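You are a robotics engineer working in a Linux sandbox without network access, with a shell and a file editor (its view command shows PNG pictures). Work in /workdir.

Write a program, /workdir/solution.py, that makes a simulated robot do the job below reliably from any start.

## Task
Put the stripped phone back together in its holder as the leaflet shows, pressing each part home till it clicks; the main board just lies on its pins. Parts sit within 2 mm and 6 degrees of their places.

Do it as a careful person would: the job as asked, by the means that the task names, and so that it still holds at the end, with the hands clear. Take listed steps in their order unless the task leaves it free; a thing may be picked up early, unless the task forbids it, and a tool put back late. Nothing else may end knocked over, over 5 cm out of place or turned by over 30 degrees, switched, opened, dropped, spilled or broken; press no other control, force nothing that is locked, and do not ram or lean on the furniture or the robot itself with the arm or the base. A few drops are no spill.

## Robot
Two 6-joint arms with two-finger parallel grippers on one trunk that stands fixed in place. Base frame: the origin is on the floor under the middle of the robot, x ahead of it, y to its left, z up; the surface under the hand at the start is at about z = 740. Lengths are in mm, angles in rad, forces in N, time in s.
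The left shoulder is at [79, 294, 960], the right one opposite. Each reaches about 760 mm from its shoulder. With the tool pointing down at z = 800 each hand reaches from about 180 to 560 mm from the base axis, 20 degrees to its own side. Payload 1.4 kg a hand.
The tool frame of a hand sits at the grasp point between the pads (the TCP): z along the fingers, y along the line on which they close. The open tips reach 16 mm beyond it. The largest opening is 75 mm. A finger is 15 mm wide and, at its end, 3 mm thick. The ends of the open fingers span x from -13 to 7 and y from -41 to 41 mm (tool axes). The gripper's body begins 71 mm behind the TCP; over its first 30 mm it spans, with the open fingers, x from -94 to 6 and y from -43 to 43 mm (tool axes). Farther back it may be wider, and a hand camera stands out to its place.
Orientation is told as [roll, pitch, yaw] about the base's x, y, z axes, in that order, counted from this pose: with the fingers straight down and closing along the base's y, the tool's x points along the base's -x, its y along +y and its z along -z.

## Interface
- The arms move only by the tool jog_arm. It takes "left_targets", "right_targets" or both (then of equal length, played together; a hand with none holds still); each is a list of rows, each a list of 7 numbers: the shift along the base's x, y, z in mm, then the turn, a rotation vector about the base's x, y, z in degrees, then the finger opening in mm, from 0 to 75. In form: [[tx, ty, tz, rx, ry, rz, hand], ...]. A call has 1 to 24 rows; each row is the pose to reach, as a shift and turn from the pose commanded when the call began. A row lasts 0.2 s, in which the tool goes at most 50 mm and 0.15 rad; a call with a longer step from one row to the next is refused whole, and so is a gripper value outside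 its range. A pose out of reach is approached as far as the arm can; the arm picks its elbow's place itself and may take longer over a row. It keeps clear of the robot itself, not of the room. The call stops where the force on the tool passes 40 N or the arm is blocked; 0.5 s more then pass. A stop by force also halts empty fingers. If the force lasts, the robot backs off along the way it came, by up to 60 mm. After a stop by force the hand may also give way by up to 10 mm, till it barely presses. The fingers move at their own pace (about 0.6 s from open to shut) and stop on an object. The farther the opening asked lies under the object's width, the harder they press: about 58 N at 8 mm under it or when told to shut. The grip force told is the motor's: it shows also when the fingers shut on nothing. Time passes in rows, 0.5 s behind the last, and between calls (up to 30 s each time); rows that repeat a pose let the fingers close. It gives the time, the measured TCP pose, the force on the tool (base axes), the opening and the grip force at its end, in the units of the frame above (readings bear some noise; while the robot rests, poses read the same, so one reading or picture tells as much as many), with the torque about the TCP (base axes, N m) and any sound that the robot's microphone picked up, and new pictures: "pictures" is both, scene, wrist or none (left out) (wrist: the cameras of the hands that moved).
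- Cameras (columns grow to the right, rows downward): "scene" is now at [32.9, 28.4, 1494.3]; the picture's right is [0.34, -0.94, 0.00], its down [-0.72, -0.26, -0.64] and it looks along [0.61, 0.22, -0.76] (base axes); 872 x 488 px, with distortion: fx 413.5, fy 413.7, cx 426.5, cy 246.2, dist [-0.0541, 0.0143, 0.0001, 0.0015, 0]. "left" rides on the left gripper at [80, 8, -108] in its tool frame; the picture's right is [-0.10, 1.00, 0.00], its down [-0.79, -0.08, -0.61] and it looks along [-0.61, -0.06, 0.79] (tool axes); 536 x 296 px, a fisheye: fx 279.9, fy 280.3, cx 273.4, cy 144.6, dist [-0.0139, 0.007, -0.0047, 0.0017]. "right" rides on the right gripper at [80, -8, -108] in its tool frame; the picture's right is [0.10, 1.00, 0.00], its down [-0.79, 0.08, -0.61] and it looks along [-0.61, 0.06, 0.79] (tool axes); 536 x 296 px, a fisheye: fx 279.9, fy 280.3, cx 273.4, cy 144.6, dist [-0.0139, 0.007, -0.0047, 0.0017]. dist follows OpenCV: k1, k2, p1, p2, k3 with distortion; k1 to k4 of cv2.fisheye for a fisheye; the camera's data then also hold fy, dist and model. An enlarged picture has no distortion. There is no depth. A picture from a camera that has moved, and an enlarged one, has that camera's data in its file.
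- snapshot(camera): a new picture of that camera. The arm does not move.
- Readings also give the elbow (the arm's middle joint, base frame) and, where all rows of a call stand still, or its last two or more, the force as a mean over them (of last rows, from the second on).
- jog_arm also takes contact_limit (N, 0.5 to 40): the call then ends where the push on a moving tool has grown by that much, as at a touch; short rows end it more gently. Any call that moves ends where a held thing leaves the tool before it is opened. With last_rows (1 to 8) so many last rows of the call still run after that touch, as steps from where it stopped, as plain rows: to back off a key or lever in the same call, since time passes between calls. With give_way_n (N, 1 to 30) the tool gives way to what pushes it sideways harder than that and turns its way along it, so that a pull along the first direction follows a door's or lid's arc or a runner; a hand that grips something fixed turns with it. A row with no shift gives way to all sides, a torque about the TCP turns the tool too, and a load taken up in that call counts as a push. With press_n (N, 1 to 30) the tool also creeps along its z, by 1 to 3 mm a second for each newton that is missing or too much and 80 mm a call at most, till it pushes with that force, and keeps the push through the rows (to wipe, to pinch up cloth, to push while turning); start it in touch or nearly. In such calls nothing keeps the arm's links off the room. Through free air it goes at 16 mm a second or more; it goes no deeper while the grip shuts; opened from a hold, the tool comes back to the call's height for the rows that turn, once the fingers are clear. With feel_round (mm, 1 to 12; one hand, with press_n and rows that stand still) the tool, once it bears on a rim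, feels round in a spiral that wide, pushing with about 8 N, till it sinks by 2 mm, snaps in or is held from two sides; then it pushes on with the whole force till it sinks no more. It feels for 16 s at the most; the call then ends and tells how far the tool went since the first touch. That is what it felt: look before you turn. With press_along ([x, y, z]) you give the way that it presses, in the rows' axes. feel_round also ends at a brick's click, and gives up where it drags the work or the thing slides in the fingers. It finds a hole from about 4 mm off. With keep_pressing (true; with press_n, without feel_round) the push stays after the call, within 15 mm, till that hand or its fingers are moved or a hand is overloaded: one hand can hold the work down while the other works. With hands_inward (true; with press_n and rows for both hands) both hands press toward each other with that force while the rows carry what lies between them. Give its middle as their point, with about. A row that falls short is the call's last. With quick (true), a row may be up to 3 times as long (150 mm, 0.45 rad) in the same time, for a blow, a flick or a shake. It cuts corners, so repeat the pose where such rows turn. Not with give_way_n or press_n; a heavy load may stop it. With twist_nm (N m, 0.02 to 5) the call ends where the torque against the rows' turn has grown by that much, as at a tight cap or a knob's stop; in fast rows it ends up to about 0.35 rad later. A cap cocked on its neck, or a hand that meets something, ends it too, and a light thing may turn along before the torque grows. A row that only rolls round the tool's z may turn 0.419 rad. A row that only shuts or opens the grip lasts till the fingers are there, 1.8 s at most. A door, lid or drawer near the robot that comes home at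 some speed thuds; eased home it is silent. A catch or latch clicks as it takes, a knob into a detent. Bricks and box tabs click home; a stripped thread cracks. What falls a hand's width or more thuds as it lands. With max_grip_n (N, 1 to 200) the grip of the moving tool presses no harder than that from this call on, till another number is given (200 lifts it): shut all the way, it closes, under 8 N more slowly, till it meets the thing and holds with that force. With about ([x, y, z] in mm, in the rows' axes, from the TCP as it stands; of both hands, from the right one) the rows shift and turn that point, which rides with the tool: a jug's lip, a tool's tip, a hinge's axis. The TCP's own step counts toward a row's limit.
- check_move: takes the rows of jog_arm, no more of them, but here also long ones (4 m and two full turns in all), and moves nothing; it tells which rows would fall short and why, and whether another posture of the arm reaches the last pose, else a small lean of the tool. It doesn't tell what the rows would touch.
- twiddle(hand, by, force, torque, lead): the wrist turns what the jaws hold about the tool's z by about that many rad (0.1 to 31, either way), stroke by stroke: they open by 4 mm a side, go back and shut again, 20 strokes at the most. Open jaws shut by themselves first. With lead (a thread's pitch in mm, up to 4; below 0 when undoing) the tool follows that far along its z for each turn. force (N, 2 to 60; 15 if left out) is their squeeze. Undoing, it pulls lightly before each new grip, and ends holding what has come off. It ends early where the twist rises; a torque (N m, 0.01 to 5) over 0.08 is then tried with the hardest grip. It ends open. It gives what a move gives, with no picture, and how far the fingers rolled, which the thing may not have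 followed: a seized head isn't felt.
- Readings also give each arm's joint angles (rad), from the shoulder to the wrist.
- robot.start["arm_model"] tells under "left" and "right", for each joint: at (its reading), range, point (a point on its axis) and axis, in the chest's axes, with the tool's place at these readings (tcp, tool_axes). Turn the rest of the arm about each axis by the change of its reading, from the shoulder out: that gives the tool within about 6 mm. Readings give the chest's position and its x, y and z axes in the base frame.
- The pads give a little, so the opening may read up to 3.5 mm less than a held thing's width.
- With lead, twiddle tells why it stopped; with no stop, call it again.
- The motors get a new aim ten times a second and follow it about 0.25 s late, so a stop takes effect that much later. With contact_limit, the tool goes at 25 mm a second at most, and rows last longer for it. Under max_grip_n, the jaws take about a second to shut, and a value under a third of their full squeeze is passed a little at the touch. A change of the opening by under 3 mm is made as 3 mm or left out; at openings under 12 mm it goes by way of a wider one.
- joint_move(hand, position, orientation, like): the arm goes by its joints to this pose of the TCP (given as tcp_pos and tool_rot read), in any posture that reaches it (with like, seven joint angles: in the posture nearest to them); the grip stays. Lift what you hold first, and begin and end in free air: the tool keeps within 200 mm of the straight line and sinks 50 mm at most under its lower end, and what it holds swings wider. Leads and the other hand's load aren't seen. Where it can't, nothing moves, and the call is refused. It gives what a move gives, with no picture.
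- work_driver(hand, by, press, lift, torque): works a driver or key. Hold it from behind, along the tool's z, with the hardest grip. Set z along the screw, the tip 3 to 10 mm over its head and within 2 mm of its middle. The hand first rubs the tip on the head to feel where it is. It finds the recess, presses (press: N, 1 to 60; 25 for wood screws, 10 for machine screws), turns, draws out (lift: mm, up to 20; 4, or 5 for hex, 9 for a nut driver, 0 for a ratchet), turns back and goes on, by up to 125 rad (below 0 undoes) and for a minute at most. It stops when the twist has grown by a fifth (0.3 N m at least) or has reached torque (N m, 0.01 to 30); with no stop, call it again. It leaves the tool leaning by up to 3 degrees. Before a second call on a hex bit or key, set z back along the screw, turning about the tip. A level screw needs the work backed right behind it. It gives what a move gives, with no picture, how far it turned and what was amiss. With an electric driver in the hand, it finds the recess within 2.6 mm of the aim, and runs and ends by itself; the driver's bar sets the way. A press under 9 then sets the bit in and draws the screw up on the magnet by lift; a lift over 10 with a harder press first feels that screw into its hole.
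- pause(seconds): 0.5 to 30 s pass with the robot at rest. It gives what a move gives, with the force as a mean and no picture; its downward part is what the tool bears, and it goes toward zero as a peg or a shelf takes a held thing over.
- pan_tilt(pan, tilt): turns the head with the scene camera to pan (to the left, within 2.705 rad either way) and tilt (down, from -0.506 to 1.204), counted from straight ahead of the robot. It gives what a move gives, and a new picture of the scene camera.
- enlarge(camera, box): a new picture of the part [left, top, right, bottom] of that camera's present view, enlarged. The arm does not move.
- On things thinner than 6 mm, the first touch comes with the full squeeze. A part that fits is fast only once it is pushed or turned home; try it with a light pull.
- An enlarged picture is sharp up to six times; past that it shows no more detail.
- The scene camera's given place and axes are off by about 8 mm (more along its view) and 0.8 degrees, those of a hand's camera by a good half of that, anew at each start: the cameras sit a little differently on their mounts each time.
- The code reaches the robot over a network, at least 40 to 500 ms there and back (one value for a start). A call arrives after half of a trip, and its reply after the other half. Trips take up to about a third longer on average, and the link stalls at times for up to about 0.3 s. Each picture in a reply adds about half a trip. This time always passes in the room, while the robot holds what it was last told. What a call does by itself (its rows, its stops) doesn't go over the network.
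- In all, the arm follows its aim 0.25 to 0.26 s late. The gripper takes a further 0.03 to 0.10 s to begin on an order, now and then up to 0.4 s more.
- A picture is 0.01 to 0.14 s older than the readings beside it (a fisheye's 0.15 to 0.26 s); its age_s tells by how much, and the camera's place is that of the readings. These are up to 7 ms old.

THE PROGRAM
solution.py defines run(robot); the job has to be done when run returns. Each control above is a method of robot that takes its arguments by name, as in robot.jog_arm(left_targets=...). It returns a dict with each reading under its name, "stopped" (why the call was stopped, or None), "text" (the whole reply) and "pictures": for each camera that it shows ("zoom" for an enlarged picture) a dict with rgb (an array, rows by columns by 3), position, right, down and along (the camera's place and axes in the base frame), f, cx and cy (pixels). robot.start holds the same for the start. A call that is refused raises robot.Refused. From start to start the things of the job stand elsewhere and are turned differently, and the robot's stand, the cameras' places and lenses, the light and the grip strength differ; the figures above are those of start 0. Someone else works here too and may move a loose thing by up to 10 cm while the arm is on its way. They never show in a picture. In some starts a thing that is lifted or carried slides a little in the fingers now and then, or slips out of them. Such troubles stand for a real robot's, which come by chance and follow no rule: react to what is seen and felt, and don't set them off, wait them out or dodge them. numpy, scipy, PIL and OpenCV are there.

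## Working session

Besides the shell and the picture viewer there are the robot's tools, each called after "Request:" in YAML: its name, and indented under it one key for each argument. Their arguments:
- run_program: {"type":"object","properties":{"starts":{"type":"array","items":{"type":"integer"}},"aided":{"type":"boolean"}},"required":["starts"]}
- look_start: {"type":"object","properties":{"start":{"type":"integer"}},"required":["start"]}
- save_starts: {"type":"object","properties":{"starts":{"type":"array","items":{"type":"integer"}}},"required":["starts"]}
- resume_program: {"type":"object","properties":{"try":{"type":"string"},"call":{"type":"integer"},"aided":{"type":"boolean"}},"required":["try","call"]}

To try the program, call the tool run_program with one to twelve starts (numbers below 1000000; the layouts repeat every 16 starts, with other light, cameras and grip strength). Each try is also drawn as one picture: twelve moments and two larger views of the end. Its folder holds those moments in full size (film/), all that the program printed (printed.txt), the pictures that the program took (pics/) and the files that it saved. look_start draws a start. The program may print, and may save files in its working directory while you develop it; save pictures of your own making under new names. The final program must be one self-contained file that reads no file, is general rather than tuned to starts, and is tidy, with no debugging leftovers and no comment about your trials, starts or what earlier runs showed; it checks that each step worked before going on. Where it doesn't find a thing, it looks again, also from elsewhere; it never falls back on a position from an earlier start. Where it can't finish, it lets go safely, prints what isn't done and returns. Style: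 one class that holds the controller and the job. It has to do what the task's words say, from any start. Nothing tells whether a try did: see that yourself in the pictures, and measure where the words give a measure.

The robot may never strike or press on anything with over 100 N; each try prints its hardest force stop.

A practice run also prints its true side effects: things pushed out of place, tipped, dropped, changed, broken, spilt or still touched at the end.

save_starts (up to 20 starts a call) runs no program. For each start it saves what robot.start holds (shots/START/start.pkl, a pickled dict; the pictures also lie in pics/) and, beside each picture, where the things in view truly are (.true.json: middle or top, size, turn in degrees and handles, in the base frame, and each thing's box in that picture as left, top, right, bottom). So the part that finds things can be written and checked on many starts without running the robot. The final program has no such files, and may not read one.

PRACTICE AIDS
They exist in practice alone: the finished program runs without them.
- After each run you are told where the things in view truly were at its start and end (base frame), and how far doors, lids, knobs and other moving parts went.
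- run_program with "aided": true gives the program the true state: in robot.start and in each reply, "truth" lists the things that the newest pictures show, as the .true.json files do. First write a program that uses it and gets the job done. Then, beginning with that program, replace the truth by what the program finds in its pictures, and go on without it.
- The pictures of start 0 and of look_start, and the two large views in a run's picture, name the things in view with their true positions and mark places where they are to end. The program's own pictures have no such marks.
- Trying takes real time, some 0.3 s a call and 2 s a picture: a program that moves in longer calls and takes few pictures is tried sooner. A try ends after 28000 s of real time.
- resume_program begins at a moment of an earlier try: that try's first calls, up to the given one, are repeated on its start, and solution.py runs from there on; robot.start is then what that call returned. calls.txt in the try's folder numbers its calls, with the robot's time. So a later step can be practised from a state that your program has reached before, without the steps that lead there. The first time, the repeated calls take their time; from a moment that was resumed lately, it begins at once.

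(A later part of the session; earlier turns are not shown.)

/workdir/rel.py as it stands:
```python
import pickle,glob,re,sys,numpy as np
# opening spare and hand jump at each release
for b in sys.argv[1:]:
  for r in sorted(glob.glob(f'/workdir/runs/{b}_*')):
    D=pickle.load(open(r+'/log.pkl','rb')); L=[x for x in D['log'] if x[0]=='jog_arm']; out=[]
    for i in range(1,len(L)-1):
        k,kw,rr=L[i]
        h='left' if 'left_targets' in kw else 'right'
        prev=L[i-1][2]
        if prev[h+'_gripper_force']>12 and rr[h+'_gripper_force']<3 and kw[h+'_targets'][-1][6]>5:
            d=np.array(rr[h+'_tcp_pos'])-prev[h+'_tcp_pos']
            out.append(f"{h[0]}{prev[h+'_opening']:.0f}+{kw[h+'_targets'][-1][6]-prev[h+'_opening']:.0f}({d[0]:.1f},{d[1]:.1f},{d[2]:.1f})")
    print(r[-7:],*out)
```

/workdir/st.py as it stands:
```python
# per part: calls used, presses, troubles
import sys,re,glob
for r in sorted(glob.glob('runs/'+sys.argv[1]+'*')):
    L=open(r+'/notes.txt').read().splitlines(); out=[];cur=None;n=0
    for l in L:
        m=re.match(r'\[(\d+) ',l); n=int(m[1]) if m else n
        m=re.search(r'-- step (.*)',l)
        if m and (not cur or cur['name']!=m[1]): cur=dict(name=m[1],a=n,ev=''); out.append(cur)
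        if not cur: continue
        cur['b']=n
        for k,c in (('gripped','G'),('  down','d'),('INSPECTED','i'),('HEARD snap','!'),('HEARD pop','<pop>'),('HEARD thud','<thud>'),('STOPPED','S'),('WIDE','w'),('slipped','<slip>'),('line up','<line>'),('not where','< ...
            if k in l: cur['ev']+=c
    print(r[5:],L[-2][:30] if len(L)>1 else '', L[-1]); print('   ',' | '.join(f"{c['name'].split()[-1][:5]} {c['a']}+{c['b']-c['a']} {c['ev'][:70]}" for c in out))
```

Request:
run_program:
  starts: [70,78,68,69,71,74,76,77]
  aided: true

```text
start 70: the program ran to its end; ended at 725 s after 490 calls; force stops 0; side effects: none; picture: runs/036_start70/film.png
truly, at the start (base frame, mm): main board middle [464.0, 155.0, 756.0], turned -80.0 degrees; processor shield middle [535.0, 80.0, 756.0], turned -58.0 degrees; camera unit middle [595.0, 80.0, 758.0], turned -108.0 degrees; earpiece unit middle [600.0, -130.0, 757.0], turned -78.0 degrees; charging port unit middle [540.0, -133.0, 757.0], turned -160.0 degrees; loudspeaker unit middle [480.0, -130.0, 757.0], turned -65.0 degrees; vibration motor middle [475.0, 80.0, 757.0], turned -90.0 degrees; slim battery middle [560.0, -210.0, 757.0], turned -106.0 degrees; back cover middle [578.0, 165.0, 751.0], turned -90.0 degrees; clamped phone frame middle [530.0, -25.0, 765.0], turned -90.0 degrees; beige job board middle [530.0, -25.0, 748.0], turned -90.0 degrees
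truly, at the end (base frame, mm): main board middle [559.0, -25.0, 781.0], turned -90.0 degrees; camera unit middle [582.0, -10.0, 781.0], turned -90.0 degrees; earpiece unit middle [584.0, -38.0, 780.0], turned -90.0 degrees; charging port unit middle [479.0, -25.0, 780.0], turned -90.0 degrees; loudspeaker unit middle [480.0, -42.0, 780.0], turned -88.0 degrees; slim battery middle [518.0, -25.0, 781.0], turned -90.0 degrees; back cover middle [531.0, -25.0, 782.0], turned -90.0 degrees
The phone is back together.
calls 490 zooms 61 sim 724.8 real 984 cpu 60

start 78: the program ran to its end; ended at 657 s after 465 calls; force stops 0; side effects: none; picture: runs/036_start78/film.png
truly, at the start (base frame, mm): main board middle [464.0, 105.0, 756.0], turned -80.0 degrees; processor shield middle [535.0, 30.0, 756.0], turned -58.0 degrees; camera unit middle [595.0, 30.0, 758.0], turned -108.0 degrees; earpiece unit middle [600.0, -180.0, 757.0], turned -78.0 degrees; charging port unit middle [540.0, -183.0, 757.0], turned -160.0 degrees; loudspeaker unit middle [480.0, -180.0, 757.0], turned -65.0 degrees; vibration motor middle [475.0, 30.0, 757.0], turned -90.0 degrees; slim battery middle [560.0, -260.0, 757.0], turned -106.0 degrees; back cover middle [547.0, 130.0, 751.0], turned -14.0 degrees; clamped phone frame middle [530.0, -75.0, 765.0], turned -90.0 degrees; beige job board middle [530.0, -75.0, 748.0], turned -90.0 degrees
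truly, at the end (base frame, mm): main board middle [559.0, -74.0, 781.0], turned -90.0 degrees; processor shield middle [559.0, -74.0, 783.0], turned -88.0 degrees; camera unit middle [581.0, -60.0, 781.0], turned -90.0 degrees; charging port unit middle [478.0, -75.0, 780.0], turned -89.0 degrees; loudspeaker unit middle [479.0, -92.0, 780.0], turned -90.0 degrees; vibration motor middle [478.0, -57.0, 780.0], turned -89.0 degrees; slim battery middle [517.0, -75.0, 781.0], turned -90.0 degrees; back cover middle [530.0, -75.0, 782.0], turned -90.0 degrees; clamped phone frame middle [530.0, -75.0, 765.0], turned -90.0 degrees; beige job board middle [530.0, -75.0, 748.0], turned -90.0 degrees
The phone is back together.
calls 465 zooms 61 sim 657.2 real 892 cpu 67

start 68: the program ran to its end; ended at 679 s after 407 calls; force stops 0; side effects: none; picture: runs/036_start68/film.png
truly, at the start (base frame, mm): main board middle [464.0, 155.0, 756.0], turned -80.0 degrees; processor shield middle [535.0, 80.0, 756.0], turned -58.0 degrees; camera unit middle [595.0, 80.0, 758.0], turned -108.0 degrees; earpiece unit middle [600.0, -130.0, 757.0], turned -78.0 degrees; charging port unit middle [540.0, -133.0, 757.0], turned -160.0 degrees; loudspeaker unit middle [480.0, -130.0, 757.0], turned -65.0 degrees; vibration motor middle [475.0, 80.0, 757.0], turned -90.0 degrees; slim battery middle [560.0, -210.0, 757.0], turned -106.0 degrees; back cover middle [578.0, 165.0, 751.0], turned -90.0 degrees; clamped phone frame middle [530.0, -25.0, 765.0], turned -90.0 degrees; beige job board middle [530.0, -25.0, 748.0], turned -90.0 degrees
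truly, at the end (base frame, mm): main board middle [559.0, -25.0, 781.0], turned -90.0 degrees; processor shield middle [559.0, -25.0, 783.0], turned -90.0 degrees; camera unit middle [582.0, -10.0, 781.0], turned -90.0 degrees; charging port unit middle [479.0, -25.0, 780.0], turned -89.0 degrees; loudspeaker unit middle [480.0, -42.0, 780.0], turned -91.0 degrees; vibration motor middle [479.0, -8.0, 780.0], turned -93.0 degrees; slim battery middle [518.0, -25.0, 781.0], turned -90.0 degrees; back cover middle [531.0, -25.0, 782.0], turned -90.0 degrees
The phone is back together.
calls 407 zooms 57 sim 678.9 real 913 cpu 56

start 69: the program ran to its end; ended at 827 s after 453 calls; force stops 0; side effects: none; picture: runs/036_start69/film.png
truly, at the start (base frame, mm): main board middle [464.0, 155.0, 756.0], turned -80.0 degrees; processor shield middle [535.0, 80.0, 756.0], turned -58.0 degrees; camera unit middle [595.0, 80.0, 758.0], turned -108.0 degrees; earpiece unit middle [600.0, -130.0, 757.0], turned -78.0 degrees; charging port unit middle [540.0, -133.0, 757.0], turned -160.0 degrees; loudspeaker unit middle [480.0, -130.0, 757.0], turned -65.0 degrees; vibration motor middle [475.0, 80.0, 757.0], turned -90.0 degrees; slim battery middle [560.0, -210.0, 757.0], turned -106.0 degrees; back cover middle [578.0, 165.0, 751.0], turned -90.0 degrees; clamped phone frame middle [530.0, -25.0, 765.0], turned -90.0 degrees; beige job board middle [530.0, -25.0, 748.0], turned -90.0 degrees
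truly, at the end (base frame, mm): main board middle [559.0, -25.0, 781.0], turned -90.0 degrees; processor shield middle [559.0, -25.0, 783.0], turned -89.0 degrees; camera unit middle [582.0, -10.0, 781.0], turned -90.0 degrees; charging port unit middle [479.0, -25.0, 780.0], turned -91.0 degrees; loudspeaker unit middle [480.0, -42.0, 780.0], turned -91.0 degrees; vibration motor middle [479.0, -8.0, 780.0], turned -88.0 degrees; slim battery middle [518.0, -25.0, 781.0], turned -90.0 degrees; back cover middle [531.0, -25.0, 782.0], turned -90.0 degrees
The phone is back together.
calls 453 zooms 62 sim 827.1 real 1075 cpu 61

start 71: the program ran to its end; ended at 750 s after 456 calls; force stops 0; side effects: none; picture: runs/036_start71/film.png
truly, at the start (base frame, mm): main board middle [464.0, 155.0, 756.0], turned -80.0 degrees; processor shield middle [535.0, 80.0, 756.0], turned -58.0 degrees; camera unit middle [595.0, 80.0, 758.0], turned -108.0 degrees; earpiece unit middle [600.0, -130.0, 757.0], turned -78.0 degrees; charging port unit middle [540.0, -133.0, 757.0], turned -160.0 degrees; loudspeaker unit middle [480.0, -130.0, 757.0], turned -65.0 degrees; vibration motor middle [475.0, 80.0, 757.0], turned -90.0 degrees; slim battery middle [560.0, -210.0, 757.0], turned -106.0 degrees; back cover middle [578.0, 165.0, 751.0], turned -90.0 degrees; clamped phone frame middle [530.0, -25.0, 765.0], turned -90.0 degrees; beige job board middle [530.0, -25.0, 748.0], turned -90.0 degrees
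truly, at the end (base frame, mm): main board middle [559.0, -25.0, 781.0], turned -90.0 degrees; processor shield middle [559.0, -25.0, 783.0], turned -92.0 degrees; camera unit middle [582.0, -10.0, 781.0], turned -90.0 degrees; loudspeaker unit middle [480.0, -42.0, 780.0], turned -89.0 degrees; vibration motor middle [479.0, -7.0, 780.0], turned -94.0 degrees; slim battery middle [518.0, -25.0, 781.0], turned -90.0 degrees; back cover middle [531.0, -25.0, 782.0], turned -90.0 degrees
The phone is back together.
calls 456 zooms 58 sim 749.6 real 954 cpu 58

start 74: the program ran to its end; ended at 774 s after 544 calls; force stops 0; side effects: none; picture: runs/036_start74/film.png
truly, at the start (base frame, mm): main board middle [464.0, 155.0, 756.0], turned -80.0 degrees; processor shield middle [535.0, 80.0, 756.0], turned -58.0 degrees; camera unit middle [595.0, 80.0, 758.0], turned -108.0 degrees; earpiece unit middle [600.0, -130.0, 757.0], turned -78.0 degrees; charging port unit middle [540.0, -133.0, 757.0], turned -160.0 degrees; loudspeaker unit middle [480.0, -130.0, 757.0], turned -65.0 degrees; vibration motor middle [475.0, 80.0, 757.0], turned -90.0 degrees; slim battery middle [560.0, -210.0, 757.0], turned -106.0 degrees; back cover middle [583.0, 187.0, 751.0], turned -56.0 degrees; clamped phone frame middle [530.0, -25.0, 765.0], turned -90.0 degrees; beige job board middle [530.0, -25.0, 748.0], turned -90.0 degrees
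truly, at the end (base frame, mm): main board middle [559.0, -25.0, 781.0], turned -90.0 degrees; earpiece unit middle [584.0, -38.0, 780.0], turned -90.0 degrees; charging port unit middle [478.0, -25.0, 780.0], turned -90.0 degrees; loudspeaker unit middle [479.0, -42.0, 780.0], turned -90.0 degrees; slim battery middle [517.0, -25.0, 781.0], turned -90.0 degrees; back cover middle [530.0, -25.0, 782.0], turned -90.0 degrees
The phone is back together.
calls 544 zooms 63 sim 774.4 real 1093 cpu 65

start 76: the program ran to its end; ended at 792 s after 561 calls; force stops 0; side effects: none; picture: runs/036_start76/film.png
truly, at the start (base frame, mm): main board middle [464.0, 155.0, 756.0], turned -80.0 degrees; processor shield middle [535.0, 80.0, 756.0], turned -58.0 degrees; camera unit middle [595.0, 80.0, 758.0], turned -108.0 degrees; earpiece unit middle [600.0, -130.0, 757.0], turned -78.0 degrees; charging port unit middle [540.0, -133.0, 757.0], turned -160.0 degrees; loudspeaker unit middle [480.0, -130.0, 757.0], turned -65.0 degrees; vibration motor middle [475.0, 80.0, 757.0], turned -90.0 degrees; slim battery middle [560.0, -210.0, 757.0], turned -106.0 degrees; back cover middle [578.0, 165.0, 751.0], turned -90.0 degrees; clamped phone frame middle [530.0, -25.0, 765.0], turned -90.0 degrees; beige job board middle [530.0, -25.0, 748.0], turned -90.0 degrees
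truly, at the end (base frame, mm): main board middle [558.0, -25.0, 781.0], turned -90.0 degrees; processor shield middle [558.0, -25.0, 783.0], turned -90.0 degrees; camera unit middle [582.0, -10.0, 781.0], turned -90.0 degrees; loudspeaker unit middle [479.0, -43.0, 780.0], turned -90.0 degrees; vibration motor middle [479.0, -8.0, 780.0], turned -90.0 degrees; slim battery middle [518.0, -25.0, 781.0], turned -90.0 degrees; back cover middle [531.0, -25.0, 782.0], turned -90.0 degrees
The phone is back together.
calls 561 zooms 75 sim 791.7 real 1143 cpu 99

start 77: the program ran to its end; ended at 696 s after 483 calls; force stops 0; side effects: none; picture: runs/036_start77/film.png
truly, at the start (base frame, mm): main board middle [464.0, 155.0, 756.0], turned -80.0 degrees; processor shield middle [535.0, 80.0, 756.0], turned -58.0 degrees; camera unit middle [595.0, 80.0, 758.0], turned -108.0 degrees; earpiece unit middle [600.0, -130.0, 757.0], turned -78.0 degrees; charging port unit middle [540.0, -133.0, 757.0], turned -160.0 degrees; loudspeaker unit middle [480.0, -130.0, 757.0], turned -65.0 degrees; vibration motor middle [475.0, 80.0, 757.0], turned -90.0 degrees; slim battery middle [560.0, -210.0, 757.0], turned -106.0 degrees; back cover middle [572.0, 181.0, 751.0], turned 83.0 degrees; clamped phone frame middle [530.0, -25.0, 765.0], turned -90.0 degrees; beige job board middle [530.0, -25.0, 748.0], turned -90.0 degrees
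truly, at the end (base frame, mm): main board middle [559.0, -25.0, 781.0], turned -90.0 degrees; camera unit middle [582.0, -10.0, 781.0], turned -90.0 degrees; earpiece unit middle [584.0, -38.0, 780.0], turned -89.0 degrees; charging port unit middle [479.0, -25.0, 780.0], turned -90.0 degrees; loudspeaker unit middle [480.0, -42.0, 780.0], turned -89.0 degrees; slim battery middle [518.0, -25.0, 781.0], turned -90.0 degrees; back cover middle [531.0, -25.0, 782.0], turned -90.0 degrees
The phone is back together.
calls 483 zooms 63 sim 696.1 real 952 cpu 69
```

```bash
cd /workdir; python3 st.py 036; python3 gs.py 036 shield board; python3 rel.py 036; grep -h "PLAN motor" runs/036*/notes.txt
```

```text
036_start68 The phone is back together. calls 407 zooms 57 sim 678.9 real 913 cpu 56
    earpi 0+73 Gdid! | camer 73+42 Gdid! | port 115+46 Gdid! | motor 161+44 Gdid! | louds 205+43 Gdid! | board 248+32 Gdi | shiel 280+45 Gdid! | batte 325+34 Gdid! | cover 359+46 Gdid!
036_start69 The phone is back together. calls 453 zooms 62 sim 827.1 real 1075 cpu 61
    earpi 0+80 Gdid! | camer 80+47 Gdid! | port 127+39 Gdid! | motor 166+44 Gdid! | louds 210+40 Gdid! | board 250+37 Gdi | shiel 287+78 GdiGdid! | batte 365+46 Gdid! | cover 411+40 Gdid!
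036_start70 The phone is back together. calls 490 zooms 61 sim 724.8 real 984 cpu 60
    earpi 0+77 Gdid! | camer 77+78 Gdddid! | port 155+48 Gdid! | motor 203+50 Gdid! | louds 253+44 Gdid! | board 297+44 Gdi | shiel 341+45 Gdid! | batte 386+43 Gdid! | cover 429+59 Gdid!
036_start71 The phone is back together. calls 456 zooms 58 sim 749.6 real 954 cpu 58
    earpi 0+82 Gdid! | camer 82+52 Gdid! | port 134+47 Gdid! | motor 181+46 Gdid! | louds 227+47 Gwdid! | board 274+37 Gdi | shiel 311+44 Gdid! | batte 355+46 Gdid! | cover 401+53 Gdid!
036_start74 The phone is back together. calls 544 zooms 63 sim 774.4 real 1093 cpu 65
    earpi 0+89 Gdid! | camer 89+55 Gdid! | port 144+61 Gdid! | motor 205+44 Gdid! | louds 249+57 Gdid! | board 306+39 Gdi | shiel 345+50 Gwwdid! | batte 395+89 GS<slip>FGdid! | cover 484+58 Gddid!
036_start76 The phone is back together. calls 561 zooms 75 sim 791.7 real 1143 cpu 99
    earpi 0+99 GdiGdid! | camer 99+36 Gdid! | port 135+57 Gdi!d | motor 192+59 Gdi<lost>d! | louds 251+43 Gdid! | board 294+33 Gdi | shiel 327+141 Gww<unclear>ww<unclear>ddGdidSGdid! | batte 468+43 Gdid! | cover 511+48 Gdid!
036_start77 The phone is back together. calls 483 zooms 63 sim 696.1 real 952 cpu 69
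    earpi 0+71 Gdid! | camer 71+45 Gdid! | port 116+53 Gdi!d | motor 169+49 Gdid! | louds 218+50 Gdid! | board 268+41 Gddi | shiel 309+59 Gddid! | batte 368+45 Gdid! | cover 413+68 GddGdid!
036_start78 The phone is back together. calls 465 zooms 61 sim 657.2 real 892 cpu 67
    earpi 0+79 Gdid! | camer 79+64 GdGdid! | port 143+38 Gdid! | motor 181+54 Gdid! | louds 235+50 Gdid! | board 285+36 Gdi | shiel 321+37 Gdid! | batte 358+57 Gdid! | cover 415+49 Gdid!
036_start68 260 main board left 0 34 [(47.9, 2.0), (47.1, 17.4)] [0.3 0.6 -0.2 0.9 -0.9 -0.9] 0/756 2/756 2/756 2/806 2/806
036_start68 295 shield right 0 34 [(30.4, 0.1), (29.3, 16.9)] [-0.9 0.6 0.2 1.0 0.6 0.0] 0/756 0/756 0/756 1/791 1/791
036_start69 262 main board left 0 34 [(47.8, 1.4), (47.0, 17.7)] [0.7 -0.7 -0.2 -0.5 -2.3 -1.4] 0/756 1/756 1/756 1/797 1/797
036_start69 300 shield left 0 34 [(30.1, 0.2), (29.4, 18.4)] [-0.1 -0.1 0.0 1.1 -0.3 0.6] 0/756 2/757 2/757 2/795 2/795
036_start69 338 shield right 90 38 [(18.1, 1.2), (17.4, 18.6)] [-0.3 2.4 0.3 0.4 -1.6 -0.5] 0/785 1/786 2/786 3/799 3/799
036_start70 313 main board left 0 30 [(47.9, 0.0), (47.2, 17.6)] [0.2 -0.1 0.8 -0.8 -2.2 -0.1] 0/756 0/756 1/756 2/799 2/799
036_start70 356 shield left 0 34 [(29.7, 2.1), (29.4, 18.2)] [0.2 -0.9 -0.2 -0.1 0.3 -0.9] 0/756 1/758 1/758 2/801 2/801
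036_start71 287 main board left 0 34 [(49.4, 0.0), (47.0, 17.7)] [0.7 -0.9 -0.2 0.9 -1.3 -0.3] 0/756 0/756 1/756 1/803 1/803
036_start71 324 shield left 0 34 [(30.2, 0.3), (29.3, 18.0)] [-1.8 0.1 0.5 -5.1 -2.9 -0.4] 0/756 3/757 3/757 9/797 9/797
036_start74 319 main board left 0 34 [(47.7, 1.9), (47.0, 18.4)] [1.3 -0.3 -0.4 2.6 1.5 0.2] 0/756 0/756 0/756 2/800 2/800
036_start74 363 shield right 0 30 [(30.2, 0.2), (29.3, 21.6)] [0.7 -0.6 -0.9 -0.2 0.9 -0.1] 0/756 0/756 0/756 1/794 1/794
036_start76 304 main board left 0 34 [(48.0, 0.9), (47.2, 18.6)] [-1.2 -0.4 -0.9 0.2 -0.5 -0.5] 0/756 1/756 1/756 1/798 1/798
036_start76 341 shield left 0 34 [(30.0, 0.9), (29.2, 18.8)] [-0.0 0.4 -0.3 0.0 0.0 -0.7] 0/756 11/759 11/759 10/798 10/799
036_start76 374 shield left 0 34 [(30.0, 0.1), (29.2, 18.6)] [0.5 1.3 -0.6 0.6 0.4 0.3] 0/748 0/748 0/748 1/800 1/799
036_start76 427 shield right 90 38 [(17.9, 1.7), (17.2, 18.6)] [0.1 -0.2 0.2 -0.3 -0.9 -0.3] 0/785 0/785 0/785 1/797 1/797
036_start77 280 main board left 0 34 [(48.4, 0.1), (47.2, 21.8)] [0.5 -0.6 -0.0 0.4 -0.1 -0.8] 0/756 0/756 0/756 1/802 1/802
036_start77 323 shield left 0 34 [(30.0, 0.9), (29.2, 22.2)] [-0.6 -0.8 -0.1 -0.7 -0.9 -0.3] 0/756 5/757 5/757 5/796 5/795
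036_start78 300 main board right 0 26 [(47.9, 0.0), (47.1, 17.5)] [-0.4 0.8 0.2 1.2 0.4 0.2] 0/756 2/756 2/756 2/797 2/797
036_start78 332 shield right 0 30 [(30.0, 3.8), (29.3, 17.7)] [0.9 -1.0 -0.0 0.8 0.7 -0.2] 0/756 4/757 4/757 4/799 4/799
start68 r19+14(0.0,0.2,0.3) l17+8(-0.1,0.3,-0.1) r15+14(-0.1,0.3,0.1) l11+14(0.1,0.1,0.2) r16+14(0.1,0.1,0.3) l47+14(0.1,0.1,0.2) r29+14(-0.2,-2.2,0.2) r43+14(0.0,0.0,0.3) l57+14(0.1,0.1,0.0)
start69 r19+14(1.0,4.9,1.1) l17+8(0.1,-0.3,0.3) r15+14(-0.1,0.3,0.0) l11+14(0.1,-0.2,0.2) r16+14(0.0,0.3,0.2) l47+14(-0.8,0.0,-0.7) l29+4(0.9,-1.5,0.2) r17+14(-0.3,-0.3,-0.4) r43+14(-0.1,0.2,0.2) l57+14(0.1,0.0,0.4)
start70 r19+14(0.2,-1.3,0.0) l17+8(-0.1,0.0,0.1) r15+14(-0.3,0.2,0.2) l11+14(0.2,-0.1,0.2) r16+14(0.0,0.3,0.2) l47+14(-0.3,-0.3,0.0) l29+14(0.4,0.3,0.2) r43+14(0.0,0.0,0.0) l57+14(0.0,-0.3,0.0)
start71 r19+14(-0.2,-1.3,0.3) l17+9(0.4,0.0,0.3) r15+14(0.0,0.2,0.1) l11+14(0.2,0.0,0.2) r16+14(-0.1,0.1,0.0) l47+14(0.4,0.4,0.1) l29+4(1.0,-0.9,0.8) r43+14(-0.3,0.4,0.2) l57+14(-0.3,-0.3,0.0)
start74 r19+14(0.6,1.0,0.5) l17+9(0.1,0.1,0.1) r15+14(0.0,0.5,0.1) l10+14(0.1,0.1,0.1) r16+14(0.2,0.0,0.0) l47+14(-0.2,-0.4,0.2) r29+14(-1.1,-0.4,-1.2) r43+14(-0.2,0.2,0.0) l57+14(0.3,0.4,-0.1)
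start76 r19+14(0.7,5.9,0.9) r19+14(0.3,5.5,0.9) l17+8(0.0,-0.2,0.2) r15+14(-1.1,-1.1,-1.7) l10+14(0.2,0.0,0.0) r16+14(0.2,-0.1,0.2) l47+14(0.0,-0.2,0.1) l29+14(0.5,-0.3,0.4) l29+4(-0.3,-1.4,-0.9) r17+14(0.2,-0.1,0.2) r43+14(0.1,0.0,0.0) l57+14(0.3,0.2,0.3)
start77 r19+14(0.1,-1.2,-0.6) l17+9(0.1,0.3,-0.1) r15+14(0.2,0.1,0.4) l10+14(0.2,0.1,0.2) r16+14(0.2,0.4,0.0) l47+14(0.1,-0.2,0.2) l29+7(1.1,-1.9,1.1) r43+14(0.7,0.5,1.5) l57+14(0.4,-0.3,0.2) l57+14(0.1,-0.1,0.4)
start78 r19+14(0.1,-0.8,0.2) l17+14(-0.1,0.0,0.1) r17+10(0.0,0.3,0.3) r15+14(0.2,-0.3,0.1) r11+4(1.1,0.5,0.5) r16+14(0.3,-0.1,0.1) r47+14(0.2,-0.1,0.2) r29+4(1.3,1.2,0.8) r43+14(0.2,-0.3,0.3) r57+14(-0.1,0.4,0.2)
[161 280s] PLAN motor left 75 -14 -0.29 from [-104.4 -55.8 -22.5 0.0 0.0 0.0] to [-17.5 -52.0 0.0 0.0 0.0 0.0] cpu 0.13
[166 314s] PLAN motor left 75 -18 -0.19 from [-104.4 -55.8 -22.5 0.0 -0.0 0.0] to [-17.5 -52.0 0.0 0.0 0.0 0.0] cpu 1.11
[203 311s] PLAN motor left 75 -22 -0.12 from [-103.8 -55.2 -22.5 0.0 -0.0 -0.0] to [-17.5 -52.0 0.0 0.0 0.0 0.0] cpu 1.36
[181 304s] PLAN motor left 75 -18 -0.22 from [-104.4 -55.8 -22.5 0.0 0.0 0.0] to [-17.5 -52.0 0.0 0.0 0.0 0.0] cpu 0.62
[205 297s] PLAN motor left 75 -14 -0.29 from [-103.8 -55.2 -22.5 0.0 0.0 -0.0] to [-17.5 -52.0 0.0 0.0 0.0 0.0] cpu 0.14
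[192 272s] PLAN motor left 75 -22 -0.08 from [-104.4 -55.2 -22.5 -0.0 0.0 -0.0] to [-17.5 -52.0 0.0 0.0 0.0 0.0] cpu 1.85
[236 334s] PLAN motor right 285 -14 -0.29 from [-17.2 -52.0 1.3 -0.0 0.5 1.2] to [-17.5 -52.0 0.0 0.0 0.0 0.0] cpu 0.57
[169 250s] PLAN motor left 75 -14 -0.28 from [-104.4 -55.2 -22.5 0.0 -0.0 0.0] to [-17.5 -52.0 0.0 0.0 0.0 0.0] cpu 0.41
[181 285s] PLAN motor right 300 -18 -0.17 from [-105.0 -55.2 -22.5 0.0 -0.0 -0.0] to [-17.5 -52.0 0.0 0.0 0.0 0.0] cpu 1.44
```

```bash
cd /workdir && cat ev.sh; ./ev.sh 036_start76 30 100
```

```text
#!/bin/sh
# ev.sh run from to : events between calls, without holder fits
awk -v a=$2 -v b=$3 '{ if (match($0,/^\[[0-9]+/)) n=substr($0,2,RLENGTH-1)+0; if (n>=a && n<=b) print }' runs/$1/notes.txt | grep -v -- "-- step" | sed 's/ sd \[.*//; s/cpu .*//; s/ [0-9]*s\] */] /'
[31] fit#5 H 0.89 634 [-1.1 1.7 2.5 0.4 -0.3 -0.1]
[34] fit#6 H 0.89 685 [-0.4 -0.0 0.8 0.1 -0.2 -0.1]
[34] CALIBRATED [522.28 -23.38 771.88  -1.57] [-14, 8, 16, 21, -21, 26] [0.7 0.2 0.1 -0.1 -0.2 0.0]
[34] PLAN earpiece right 0 30 0.71 from [105.4 69.8 -22.5 -0.0 0.0 15.0] to [13.0 53.5 0.0 0.0 0.0 0.0] 
[37] fit#7 earpiece 1.00 184 [1.6 -1.0 -1.1 -0.1 -0.3 -3.2]
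[37] lined 0 [1.1 6.5 17.7 1.6 0.2 2.7]
[42] lined 5 [-1.9 1.1 -1.2 0.0 0.4 0.7]
[45] gripped [(19.9, 1.3), (19.1, 19.7)] [-1.7 1.3 -1.2 0.0 0.4 0.6]
[48] fit#8 H 0.85 413 [1.9 1.4 0.3 0.1 -0.0 -0.2]
[48] fit#9 earpiece 0.67 115 [0.1 0.4 -0.0 0.5 -1.3 0.4]
[48] seen [-8.3 -1.3 13.8 1.3 -0.8 1.5] (true [582.0, -30.0, 793.0] -88.00 1 [790.0, 797.0])
[51] lined 3 [-0.8 1.8 7.6 0.9 -0.6 0.1]
[52] fit#10 H 0.86 414 [0.6 0.3 -0.0 0.0 0.0 0.1]
[52] fit#11 earpiece 0.85 110 [0.1 0.2 0.1 0.8 -1.6 0.2]
[52] seen [-1.3 1.3 10.2 1.2 -1.0 -0.1] (true [585.0, -37.0, 790.0] -89.00 1 [787.0, 793.0])
[56] lined 4 [-1.2 1.3 5.5 1.1 -1.3 -0.6]
[57] down [-0.2 -0.7 0.6 0.4 -1.7 -0.2] [-4.4, -2.3, 5.1]
[59] fit#12 H 0.90 382 [-0.1 0.5 -0.4 -0.0 -0.1 -0.1]
[59] fit#13 earpiece 0.84 110 [0.2 0.2 0.0 0.4 -1.4 0.4]
[59] seen [0.2 -0.3 2.4 0.3 -1.4 -0.1] (true [584.0, -38.0, 782.0] -90.00 1 [779.0, 785.0])
[64] fit#14 H 0.86 380 [-1.3 -0.4 0.5 0.1 0.1 0.1]
[64] fit#15 earpiece 0.96 138 [-0.4 0.3 1.7 -2.1 -0.2 9.9]
[64] INSPECTED [-0.2 -0.0 2.7 -2.1 -0.2 9.7] (1.79 2.89) (true [583.0, -38.0, 783.0] -80.00 2 [780.0, 786.0])
[64] PLAN earpiece right 0 30 0.71 from [12.8 53.5 2.7 -2.1 -0.2 9.7] to [13.0 53.5 0.0 0.0 0.0 0.0] 
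[67] fit#16 earpiece 0.95 175 [0.9 0.3 0.4 -0.1 0.1 0.2]
[67] lined 0 [-3.5 3.2 14.3 1.7 0.7 -0.6]
[72] lined 5 [1.7 0.6 -0.7 2.7 -3.8 -1.2]
[75] gripped [(20.7, 5.9), (19.5, 19.3)] [-1.5 1.8 -1.2 3.1 -3.1 -1.0]
[78] fit#17 H 0.92 393 [0.1 0.5 0.4 -0.0 0.1 -0.1]
[78] fit#18 earpiece 0.88 120 [-0.0 0.3 0.6 -0.0 1.6 0.4]
[78] seen [0.5 -2.5 6.8 -2.9 1.5 0.5] (true [581.0, -39.0, 787.0] -89.00 4 [783.0, 790.0])
[80] lined 2 [-0.3 0.7 5.2 -2.1 1.5 0.4]
[81] fit#19 H 0.91 410 [-0.5 -0.2 -0.1 -0.0 -0.0 0.1]
[81] fit#20 earpiece 0.84 116 [-0.0 0.3 0.6 0.2 1.5 0.4]
[81] seen [0.3 0.9 7.8 -1.8 1.4 0.4] (true [584.0, -38.0, 788.0] -89.00 3 [784.0, 791.0])
[83] lined 2 [-0.5 1.6 5.4 -1.6 1.9 -0.5]
[84] down [1.4 0.6 1.3 -2.2 1.4 -0.3] [-4.4, -2.1, 5.3]
[86] fit#21 H 0.86 391 [1.4 0.7 -0.2 0.1 -0.1 -0.1]
[86] fit#22 earpiece 0.87 114 [-0.1 0.3 0.7 0.3 1.6 0.3]
[86] seen [-0.1 0.4 2.9 -2.0 1.6 -0.3] (true [584.0, -38.0, 783.0] -89.00 4 [779.0, 787.0])
[90] fit#23 H 0.87 396 [0.8 0.4 0.2 0.1 0.2 -0.0]
[90] fit#24 earpiece 0.86 115 [0.2 -0.0 0.2 -0.3 -0.3 0.9]
[90] INSPECTED [0.0 0.1 1.3 -0.3 -0.3 0.6] (0.20 1.43) (true [584.0, -38.0, 781.0] -89.00 0 [778.0, 784.0])
[94] lined 3 [-1.4 1.9 7.2 1.8 -1.4 3.0]
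[95] down [-0.6 -0.2 -1.2 1.2 -1.7 3.0] [-6.0, -3.3, 5.3]
[96] HEARD snap
[96] force [-4.45, -1.56, 16.07] [-1, 123, 47, 71, -33, 3]
[99] PLAN camera left 0 34 0.80 from [-104.5 64.6 -22.5 -0.0 0.0 -15.0] to [-15.0 51.0 0.0 0.0 0.0 0.0] 
```

```bash
cd /workdir && cat lg.py; ./ev.sh 036_start69 30 80
```

```text
import pickle,sys,numpy as np
np.set_printoptions(precision=1,suppress=True,linewidth=220)
D=pickle.load(open('runs/'+sys.argv[1]+'/log.pkl','rb')); a,b=int(sys.argv[2]),int(sys.argv[3]); h=sys.argv[4]
c0=min(D['cks'])
for i in range(a,b+1):
    k,kw,r=D['log'][i-1-c0]
    if k!='jog_arm': print(i,k,kw); continue
    t=kw.get(h+'_targets')
    print(i,round(r['time'],1),'rows',len(t) if t else None,np.array(t[-1]) if t else '',{x:y for x,y in kw.items() if 'targets' not in x},'pos',np.array(r[h+'_tcp_pos']),'rot',np.degrees(r[h+'_tool_rot']),'F',r[h+'_contact_force'],'open',r[h+'_opening'],r[h+'_gripper_force'],r.get('heard') or '',r.get('stopped') or '', 'real %.1f'%D['real'][i-1-c0])
[31] fit#5 H 0.90 630 [-1.9 0.1 0.6 0.2 0.0 0.3]
[34] fit#6 H 0.89 634 [0.0 0.6 0.3 0.3 0.1 0.1]
[34] CALIBRATED [523.94 -22.27 772.16  -1.57] [25, 3, 11, 9, 59, 60] [0.6 -0.2 0.1 -0.0 -0.1 0.1]
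[34] PLAN earpiece right 0 30 0.71 from [104.6 69.8 -22.5 0.0 0.0 15.0] to [13.0 53.5 0.0 0.0 0.0 0.0] 
[37] fit#7 earpiece 1.00 163 [0.5 0.4 0.1 -0.0 -0.2 -3.1]
[41] lined 4 [0.7 5.0 14.8 1.9 0.8 1.6]
[48] lined 7 [-0.9 0.2 -0.7 0.7 -0.3 0.2]
[51] gripped [(20.2, 0.6), (19.2, 21.4)] [-0.9 0.4 -0.7 0.7 -0.4 0.1]
[54] fit#8 H 0.85 343 [0.5 2.0 0.7 0.3 0.1 -0.0]
[54] fit#9 earpiece 0.94 125 [0.3 0.1 0.7 0.2 -3.6 0.4]
[54] seen [-2.6 -6.4 8.1 -0.8 -3.4 1.2] (true [577.0, -35.0, 788.0] -89.00 4 [784.0, 792.0])
[59] lined 5 [-1.4 1.5 7.1 0.8 -2.4 -1.8]
[60] fit#10 H 0.84 435 [0.0 -0.7 -0.7 -0.1 -0.1 0.2]
[60] fit#11 earpiece 0.87 108 [0.2 0.6 0.6 0.8 -3.5 0.3]
[60] seen [-1.3 2.5 10.2 1.5 -2.3 -2.1] (true [586.0, -37.0, 790.0] -92.00 3 [787.0, 794.0])
[65] lined 5 [-1.3 1.4 5.7 1.2 -2.7 -0.3]
[66] down [0.8 0.3 0.3 0.8 -3.5 -0.3] [-6.9, -3.2, 6.2]
[68] fit#12 H 0.88 352 [0.3 0.1 -0.5 -0.0 0.0 0.0]
[68] fit#13 earpiece 0.92 116 [0.2 0.3 0.7 0.2 -3.4 0.4]
[68] seen [0.1 0.4 2.6 0.4 -3.3 -0.1] (true [584.0, -38.0, 782.0] -90.00 4 [779.0, 786.0])
[72] fit#14 H 0.85 408 [-0.2 0.3 0.9 0.1 -0.0 0.0]
[72] fit#15 earpiece 1.00 116 [-0.0 -0.1 0.2 0.3 0.5 -0.6]
[72] INSPECTED [0.1 0.0 1.3 0.3 0.5 -0.7] (0.17 1.47) (true [583.0, -38.0, 781.0] -91.00 0 [778.0, 784.0])
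[76] lined 3 [-1.5 1.6 5.8 2.0 -2.3 6.0]
[77] down [-0.1 -0.0 -1.7 1.5 -2.6 6.0] [-8.8, -5.3, 5.6]
[78] HEARD snap
[78] force [-4.33, -1.84, 17.17] [0, 135, 47, 68, -22, 1]
[80] PLAN camera left 0 34 0.80 from [-104.6 64.6 -22.5 0.0 0.0 -15.0] to [-15.0 51.0 0.0 0.0 0.0 0.0] 
```

```bash
cd /workdir && python3 lg.py 036_start76 53 64 right; python3 lg.py 036_start69 63 72 right; cat tr.py;  python3 tr.py 036_start76 56 64 earpiece
```

```text
53 88.7 rows 2 [ 0.1  0.   0.   0.  -0.   0.   0. ] {'quick': True} pos [582.7 -29.8 810.2] rot [  0.1 -32.9  -0.1] F [-4.7, -2.0, -1.3] open 19.1 19.6   real 1.5
54 89.7 rows 2 [ 0.   0.1 -2.3  0.1  0.1 -1.1  0. ] {'quick': True} pos [582.7 -30.1 810.3] rot [ -0.3 -32.9   0.7] F [-1.9, -0.5, 0.0] open 19.1 19.4   real 1.2
55 90.5 rows 1 [ 0.  -0.3  0.1 -0.3 -0.1  0.6  0. ] {} pos [582.5 -29.7 810.3] rot [ -0.4 -32.9   0.8] F [-0.4, 0.0, 0.5] open 19.1 19.2   real 1.0
56 91.2 rows 1 [-0.2  0.4  0.  -0.1  0.1  0.1  0. ] {} pos [582.5 -29.7 810.3] rot [ -0.4 -32.9   0.8] F [-0.1, -0.1, -0.3] open 19.1 19.2   real 1.0
57 94.2 rows 12 [ -8.9  -5.1 -34.5  -1.8   3.   -0.    0. ] {} pos [580.9 -30.5 802.8] rot [ -0.8 -32.2   1.3] F [-4.4, -2.3, 5.1] open 19.1 19.7   real 5.3
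58 95.0 rows 1 [ 7.3  4.3 27.   1.4 -2.4  0.3  0. ] {} pos [581.5 -30.8 804.3] rot [ -0.8 -32.4   1.2] F [-1.9, -2.0, 0.3] open 19.1 19.5   real 2.8
59 enlarge {'camera': 'right', 'box': [196, 38, 338, 181]}
60 96.9 rows 3 [ 0.   0.   0.  -0.  -0.   0.  33.3] {} pos [582.2 -24.9 805.2] rot [  0.5 -32.7   1.1] F [-1.5, -0.3, 1.0] open 33.1 0.0   real 2.3
61 98.2 rows 4 [ 5.9  8.2 23.3  2.1 -2.2  0.5 33.3] {} pos [584.6 -22.4 818.5] rot [  1.2 -33.8   0.7] F [-1.1, 0.7, -0.7] open 33.1 0.0   real 1.9
62 99.5 rows 1 [-2.2 -0.1 -7.6 -0.4  0.7  0.  60. ] {} pos [584.  -21.4 818.2] rot [  1.3 -33.8   0.8] F [1.2, 1.7, 0.5] open 60.1 0.1   real 1.0
63 100.3 rows 1 [-0.6  1.  -0.3  0.1  0.   0.2 60. ] {} pos [584.  -21.4 818.2] rot [  1.2 -33.8   0.8] F [1.6, 0.7, 1.0] open 60.1 0.1   real 1.9
64 enlarge {'camera': 'right', 'box': [179, 14, 316, 151]}
63 125.4 rows 1 [-0.2  0.7 -0.3  0.2  0.1  0.1  0. ] {} pos [583.3 -37.8 804.4] rot [  2.9 -31.1   0.7] F [-0.4, 0.0, -1.0] open 19.0 21.4   real 3.0
64 126.8 rows 2 [-0.2  0.4 -0.1 -0.   0.   0.1  0. ] {'quick': True} pos [583.2 -38.  804.4] rot [  2.5 -31.1   1.5] F [0.9, 0.6, 0.0] open 19.0 21.6   real 1.7
65 128.0 rows 1 [-0.1 -0.2  0.  -0.3 -0.   0.6  0. ] {} pos [583.1 -38.  804.4] rot [  2.5 -31.1   1.5] F [0.8, -0.1, -0.3] open 19.0 21.9   real 1.4
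66 131.3 rows 12 [-12.1  -6.4 -43.   -2.1   3.9  -0.    0. ] {} pos [582.2 -39.8 796.4] rot [  1.7 -30.7   1.9] F [-6.9, -3.2, 6.2] open 19.0 21.9   real 6.2
67 132.5 rows 1 [11.1  4.6 35.   1.4 -3.5  0.   0. ] {} pos [582.6 -39.4 798.1] rot [  1.7 -30.9   2. ] F [-0.7, -0.2, 0.7] open 19.0 21.7   real 3.3
68 enlarge {'camera': 'right', 'box': [210, 40, 345, 174]}
69 135.4 rows 3 [ 0.   0.   0.  -0.  -0.   0.  33.2] {} pos [583.6 -34.5 799.2] rot [  2.6 -31.3   1.8] F [5.8, 4.0, 1.5] open 33.1 0.0   real 4.6
70 137.2 rows 4 [ 6.3  7.9 23.9  1.8 -2.4  0.3 33.2] {} pos [585.6 -32.5 809.9] rot [  3.2 -32.2   1.6] F [8.4, 4.7, 0.3] open 33.1 0.0   real 2.4
71 138.9 rows 1 [ -2.9  -0.6 -10.4  -0.4   1.    0.2  60. ] {} pos [584.6 -32.3 808.5] rot [  3.1 -32.    1.7] F [2.2, 1.4, -0.3] open 60.2 0.0   real 1.4
72 enlarge {'camera': 'right', 'box': [196, 21, 328, 153]}
# tr.py run a b word: truth of a thing per call
import pickle,sys
D=pickle.load(open('runs/'+sys.argv[1]+'/log.pkl','rb')); c0=min(D['cks']); last=None
for i in range(int(sys.argv[2]),int(sys.argv[3])+1):
    k,kw,r=D['log'][i-1-c0]
    t=[(x['centre'],x['yaw'],x.get('tilt'),x['foot_top_z']) for x in r.get('truth') or [] if any(w in x['name'] for w in sys.argv[4:])]
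    if t and t!=last: print(i,k,*t); last=t
56 jog_arm ([586.0, -38.0, 787.0], -90.0, 1, [784.0, 791.0])
57 jog_arm ([584.0, -38.0, 782.0], -90.0, 1, [779.0, 785.0])
60 jog_arm ([584.0, -38.0, 781.0], -90.0, 0, [778.0, 784.0])
61 jog_arm ([583.0, -38.0, 783.0], -80.0, 2, [780.0, 786.0])
```

```bash
cd /workdir && python3 rel.py 033 031 030; python3 st.py 033; python3 st.py 03[01]
```

```text
start68 r19+14(-0.1,0.3,0.4) l17+8(0.2,0.3,0.1) r15+14(0.2,-0.1,0.2) l11+14(0.1,0.1,0.1) r16+4(-0.1,0.5,0.4) l47+14(0.1,-0.2,0.2) r29+7(0.1,-3.2,0.1) r43+14(0.0,-3.3,0.5) l57+14(-1.7,0.7,-1.4)
start69 r19+14(0.0,0.1,0.2) l17+9(0.0,0.0,0.1) r15+14(0.1,0.1,0.2) l11+14(0.2,0.1,0.1) r16+14(0.4,-0.1,0.2) l47+14(0.3,0.0,0.1) l29+4(0.2,-0.3,0.3) l29+14(0.2,0.3,0.0) r43+14(0.1,-3.9,0.5) l57+14(-0.2,-0.5,0.3)
start70 r19+14(0.2,-0.1,0.2) l17+8(-0.6,0.8,-1.8) r15+14(0.1,0.2,0.2) l10+14(0.1,-0.1,0.0) r16+14(0.2,0.0,0.2) l47+14(-0.9,0.8,-1.3) l0+36(260.9,-376.2,-161.4) l18+4(0.2,-0.1,0.2) r29+14(-0.1,0.3,0.1) r29+14(0.1,0.1,0.1) r29+4(0.1,-0.3,0.3) r29+4(0.1,-0.4,0.3) r29+14(0.2,0.0,0.1) r29+14(-0.1,0.4,0.1)
start71 r19+14(-0.2,0.3,0.0) l17+9(0.2,-0.4,0.5) r15+14(0.2,0.1,-2.2) l11+14(0.1,-0.1,0.1) r16+14(0.1,-0.3,0.0) l47+14(-1.1,0.9,-1.9) l29+4(0.7,-1.8,1.0) r17+4(-0.1,0.2,-0.1) r43+14(-1.4,-0.6,-1.2) l57+14(-3.7,2.7,-5.2)
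start76 r19+14(0.3,0.2,0.2) l17+8(0.3,0.3,-0.2) r15+14(-0.2,0.0,0.0) l10+14(-0.4,0.0,-0.3) r16+14(-0.5,-0.1,-1.9) l47+14(0.5,0.3,0.3) l29+4(1.2,-1.3,0.4) r42+6(-0.1,0.1,0.0) r18+4(0.2,0.4,0.4) r43+14(0.2,-1.5,0.5) l57+14(0.1,0.0,0.2)
start77 r19+14(0.3,-0.7,0.6) l17+9(0.2,0.3,0.0) r15+14(1.4,0.9,-1.1) l10+14(-0.9,0.6,-0.7) r16+14(0.2,0.2,0.1) l47+14(0.1,-0.2,0.1) r29+4(-0.1,-1.7,-0.3) r43+14(1.4,3.8,1.7) l57+14(-0.1,0.3,0.1) l57+14(0.1,0.2,0.2)
start78 r19+14(0.1,-0.1,0.1) l17+14(0.1,0.1,0.1) r17+10(0.2,-0.2,0.3) r15+14(0.1,0.1,0.2) r11+4(-0.8,-0.7,0.4) r16+14(0.0,0.1,0.0) r47+4(0.3,-1.0,0.5) r29+14(-0.1,-1.0,0.6) r0+70(278.1,167.2,-168.2) r51+14(0.1,0.1,0.1) r43+14(0.1,0.1,0.2) r57+14(0.0,0.0,0.0)
start79 r19+14(0.4,-0.6,1.1) l17+10(0.1,-0.3,0.3) r16+14(1.1,0.1,-1.2) l11+14(0.1,-0.3,0.3) r16+14(0.1,-0.4,0.3) l21+4(0.1,-0.1,0.3) r47+14(-0.3,0.7,0.2) l29+4(0.4,-2.1,0.3) r17+14(0.1,-0.1,0.1) r43+14(0.1,-0.2,0.1) l0+75(258.0,-223.6,-180.9) l57+14(-2.7,1.7,-3.6)
start66 r19+4(0.4,-0.9,0.1) r19+14(0.1,0.2,0.2) l17+4(-0.2,0.1,-0.1) l0+44(300.8,-319.1,-187.9) l17+9(0.0,0.0,0.1) r15+4(0.0,0.0,0.0)
start67 r19+4(0.1,0.4,0.3) r19+14(0.0,0.4,0.2) l17+4(0.1,0.0,0.1) l17+6(0.0,0.1,0.2) r15+4(0.0,-0.3,-0.1) r15+14(0.0,0.2,0.2) l11+4(0.2,0.2,0.1) l11+14(0.1,-0.1,0.1) r16+4(0.0,0.0,0.1) r16+14(-1.1,-1.3,-1.6) l47+4(0.4,0.6,-0.1) r47+14(-0.1,-3.2,0.4) r47+14(-1.3,-1.1,-1.4) l29+4(0.1,0.3,0.1) l0+36(260.5,-349.9,-183.0)
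start64 r19+14(-0.1,0.3,0.1) r19+14(0.1,-0.2,0.1) l17+14(0.1,0.3,0.1) l17+8(0.0,0.2,0.1) r15+14(0.0,-0.2,0.1) r14+14(0.1,-0.2,0.2) l11+14(0.1,0.3,0.1) l11+4(-1.1,-0.3,0.6) r16+14(0.1,-0.2,0.1) r16+14(0.1,0.1,0.3) l47+4(0.3,-0.1,0.4) l47+14(0.2,0.0,0.2) r29+14(0.2,0.1,0.2) r29+14(-0.2,0.2,-0.1) r43+14(0.0,-0.1,0.1) r43+14(0.4,-2.0,1.2) l57+14(0.0,0.1,0.1) l58+4(50.9,-30.6,78.5)
start65 r19+14(-0.1,0.2,0.2) r19+14(-0.2,0.1,0.1) l17+4(0.0,-0.2,0.2) l17+9(0.0,-0.1,0.1) r14+14(0.2,-0.4,0.3) r15+14(-0.2,0.2,0.3) l11+14(0.0,-0.1,0.2) l11+14(0.3,0.1,0.1) r16+14(-0.1,0.0,-0.1) r16+14(0.2,0.0,0.0) l47+4(0.2,0.1,0.2) l47+14(0.2,0.0,0.2) l29+4(0.4,0.5,0.2) l29+14(0.1,-4.1,0.9) r43+14(0.0,0.1,0.2) r43+14(0.6,-0.1,0.8) l57+14(0.0,-0.1,0.1) l57+14(-0.1,0.0,0.1)
033_start68 The phone is back together. calls 405 zooms 59 sim 676.9 real 845 cpu 47
    earpi 0+72 Gdid! | camer 72+41 Gdid! | port 113+36 Gdid! | motor 149+39 Gdid! | louds 188+36 Gdid! | board 224+40 Gdi | shiel 264+38 Gdid! | batte 302+50 Gdid! | cover 352+51 Gddid!
033_start69 The phone is back together. calls 419 zooms 63 sim 804.3 real 1006 cpu 71
    earpi 0+74 Gdid! | camer 74+48 Gdid! | port 122+39 Gdid! | motor 161+38 Gdid! | louds 199+34 Gdid! | board 233+34 Gdi | shiel 267+72 Gww<unclear>ww<unclear>ddGdid! | batte 339+40 Gdid! | cover 379+38 Gdid!
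033_start70 Given up: the shield does not  calls 790 zooms 108 sim 1235.0 real 1564 cpu 141
    earpi 0+86 Gdi!d | camer 86+43 Gdi!d | port 129+41 Gdid! | motor 170+44 Gdid! | louds 214+44 Gdid! | board 258+45 Gdi | shiel 303+485 Gww<unclear><unclear>S<slip>F<lost>FdGddGddidididiGdwdidididiGdidididi
033_start71 The phone is back together. calls 479 zooms 66 sim 783.3 real 988 cpu 51
    earpi 0+70 Gdid! | camer 70+45 Gdid! | port 115+50 Gdid! | motor 165+47 Gdid! | louds 212+48 Gdid! | board 260+35 Gdi | shiel 295+92 GdidGdid! | batte 387+36 Gdid! | cover 423+54 Gdid!
033_start76 The phone is back together. calls 510 zooms 64 sim 715.4 real 909 cpu 54
    earpi 0+79 Gdid! | camer 79+44 Gdid! | port 123+62 Gdid! | motor 185+50 Gdid! | louds 235+44 Gdid! | board 279+40 Gdi | shiel 319+103 GdwG<square>dGdid! | batte 422+47 Gdid! | cover 469+39 Gdid!
033_start77 The phone is back together. calls 428 zooms 60 sim 647.1 real 871 cpu 55
    earpi 0+78 Gdid! | camer 78+45 Gdid! | port 123+42 Gdid! | motor 165+41 Gdid! | louds 206+35 Gdid! | board 241+28 Gdi | shiel 269+52 Gddid! | batte 321+45 Gdid! | cover 366+60 GddGdid!
033_start78 The phone is back together. calls 519 zooms 68 sim 764.0 real 966 cpu 70
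    earpi 0+74 Gdi!d | camer 74+81 GdGddid! | port 155+41 Gdid! | motor 196+44 Gdid! | louds 240+49 Gdid! | board 289+38 Gdi | shiel 327+40 Gdid! | batte 367+86 GS<slip>FGdGdid! | cover 453+65 GdidSd!
033_start79 The phone is back together. calls 650 zooms 99 sim 1073.6 real 1322 cpu 131
    earpi 0+75 Gdid! | camer 75+85 G<line>did! | port 160+48 Gdid! | motor 208+37 Gdid! | louds 245+46 Gdid! | board 291+84 GS<slip>FGddGdi | shiel 375+153 <lost>F<lost>F<reach>FGwwdi<lost>FGdid! | batte 528+56 Gdid! | cover 584+64 GS<slip>FGdid!
030_start64 The phone is back together. calls 627 zooms 93 sim 1002.6 real 1381 cpu 130
    earpi 0+94 GdGdid! | camer 94+61 GdGdid! | port 155+66 GdGdid! | motor 221+64 GddGdid! | louds 285+66 GdGdid! | board 351+54 GddGdi | shiel 405+68 GddGdid! | batte 473+103 Gd<lost>F<lost>F<lost>F<lost>F<lost>F<lost>F<lost>FGdd! | cover 576+49 GdGdd!
030_start65 The phone is back together. calls 587 zooms 69 sim 1097.1 real 1403 cpu 95
    earpi 0+100 GdGdid! | camer 100+64 GdGdid! | port 164+62 GdGdid! | motor 226+72 GdGdid! | louds 298+57 GdGdid! | board 355+55 GddGdi | shiel 410+58 GddGdid! | batte 468+55 GdGdd! | cover 523+62 GdGdd!
031_start66 Given up: the charging port do calls 334 zooms 107 sim 748.9 real 1120 cpu 268
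    earpi 0+103 GFGdid! | camer 103+62 GFGdid! | port 165+169 GF<lost>F<lost>F<lost>F<lost>F<lost>F<lost>F<lost>F<lost>F<lost>F<lost
031_start67 Given up: the shield does not  calls 1026 zooms 118 sim 1823.1 real 2351 cpu 253
    earpi 0+102 GFGdid! | camer 102+109 GFGddddid! | port 211+62 GFGdid! | motor 273+58 GFGdid! | louds 331+59 GFGdid! | board 390+94 GFdGw<unclear>w<unclear>ddGdi | shiel 484+541 GFdG<square>dG<square>dG<square>dG<square>dG<square>dG<square>dG<squar
```

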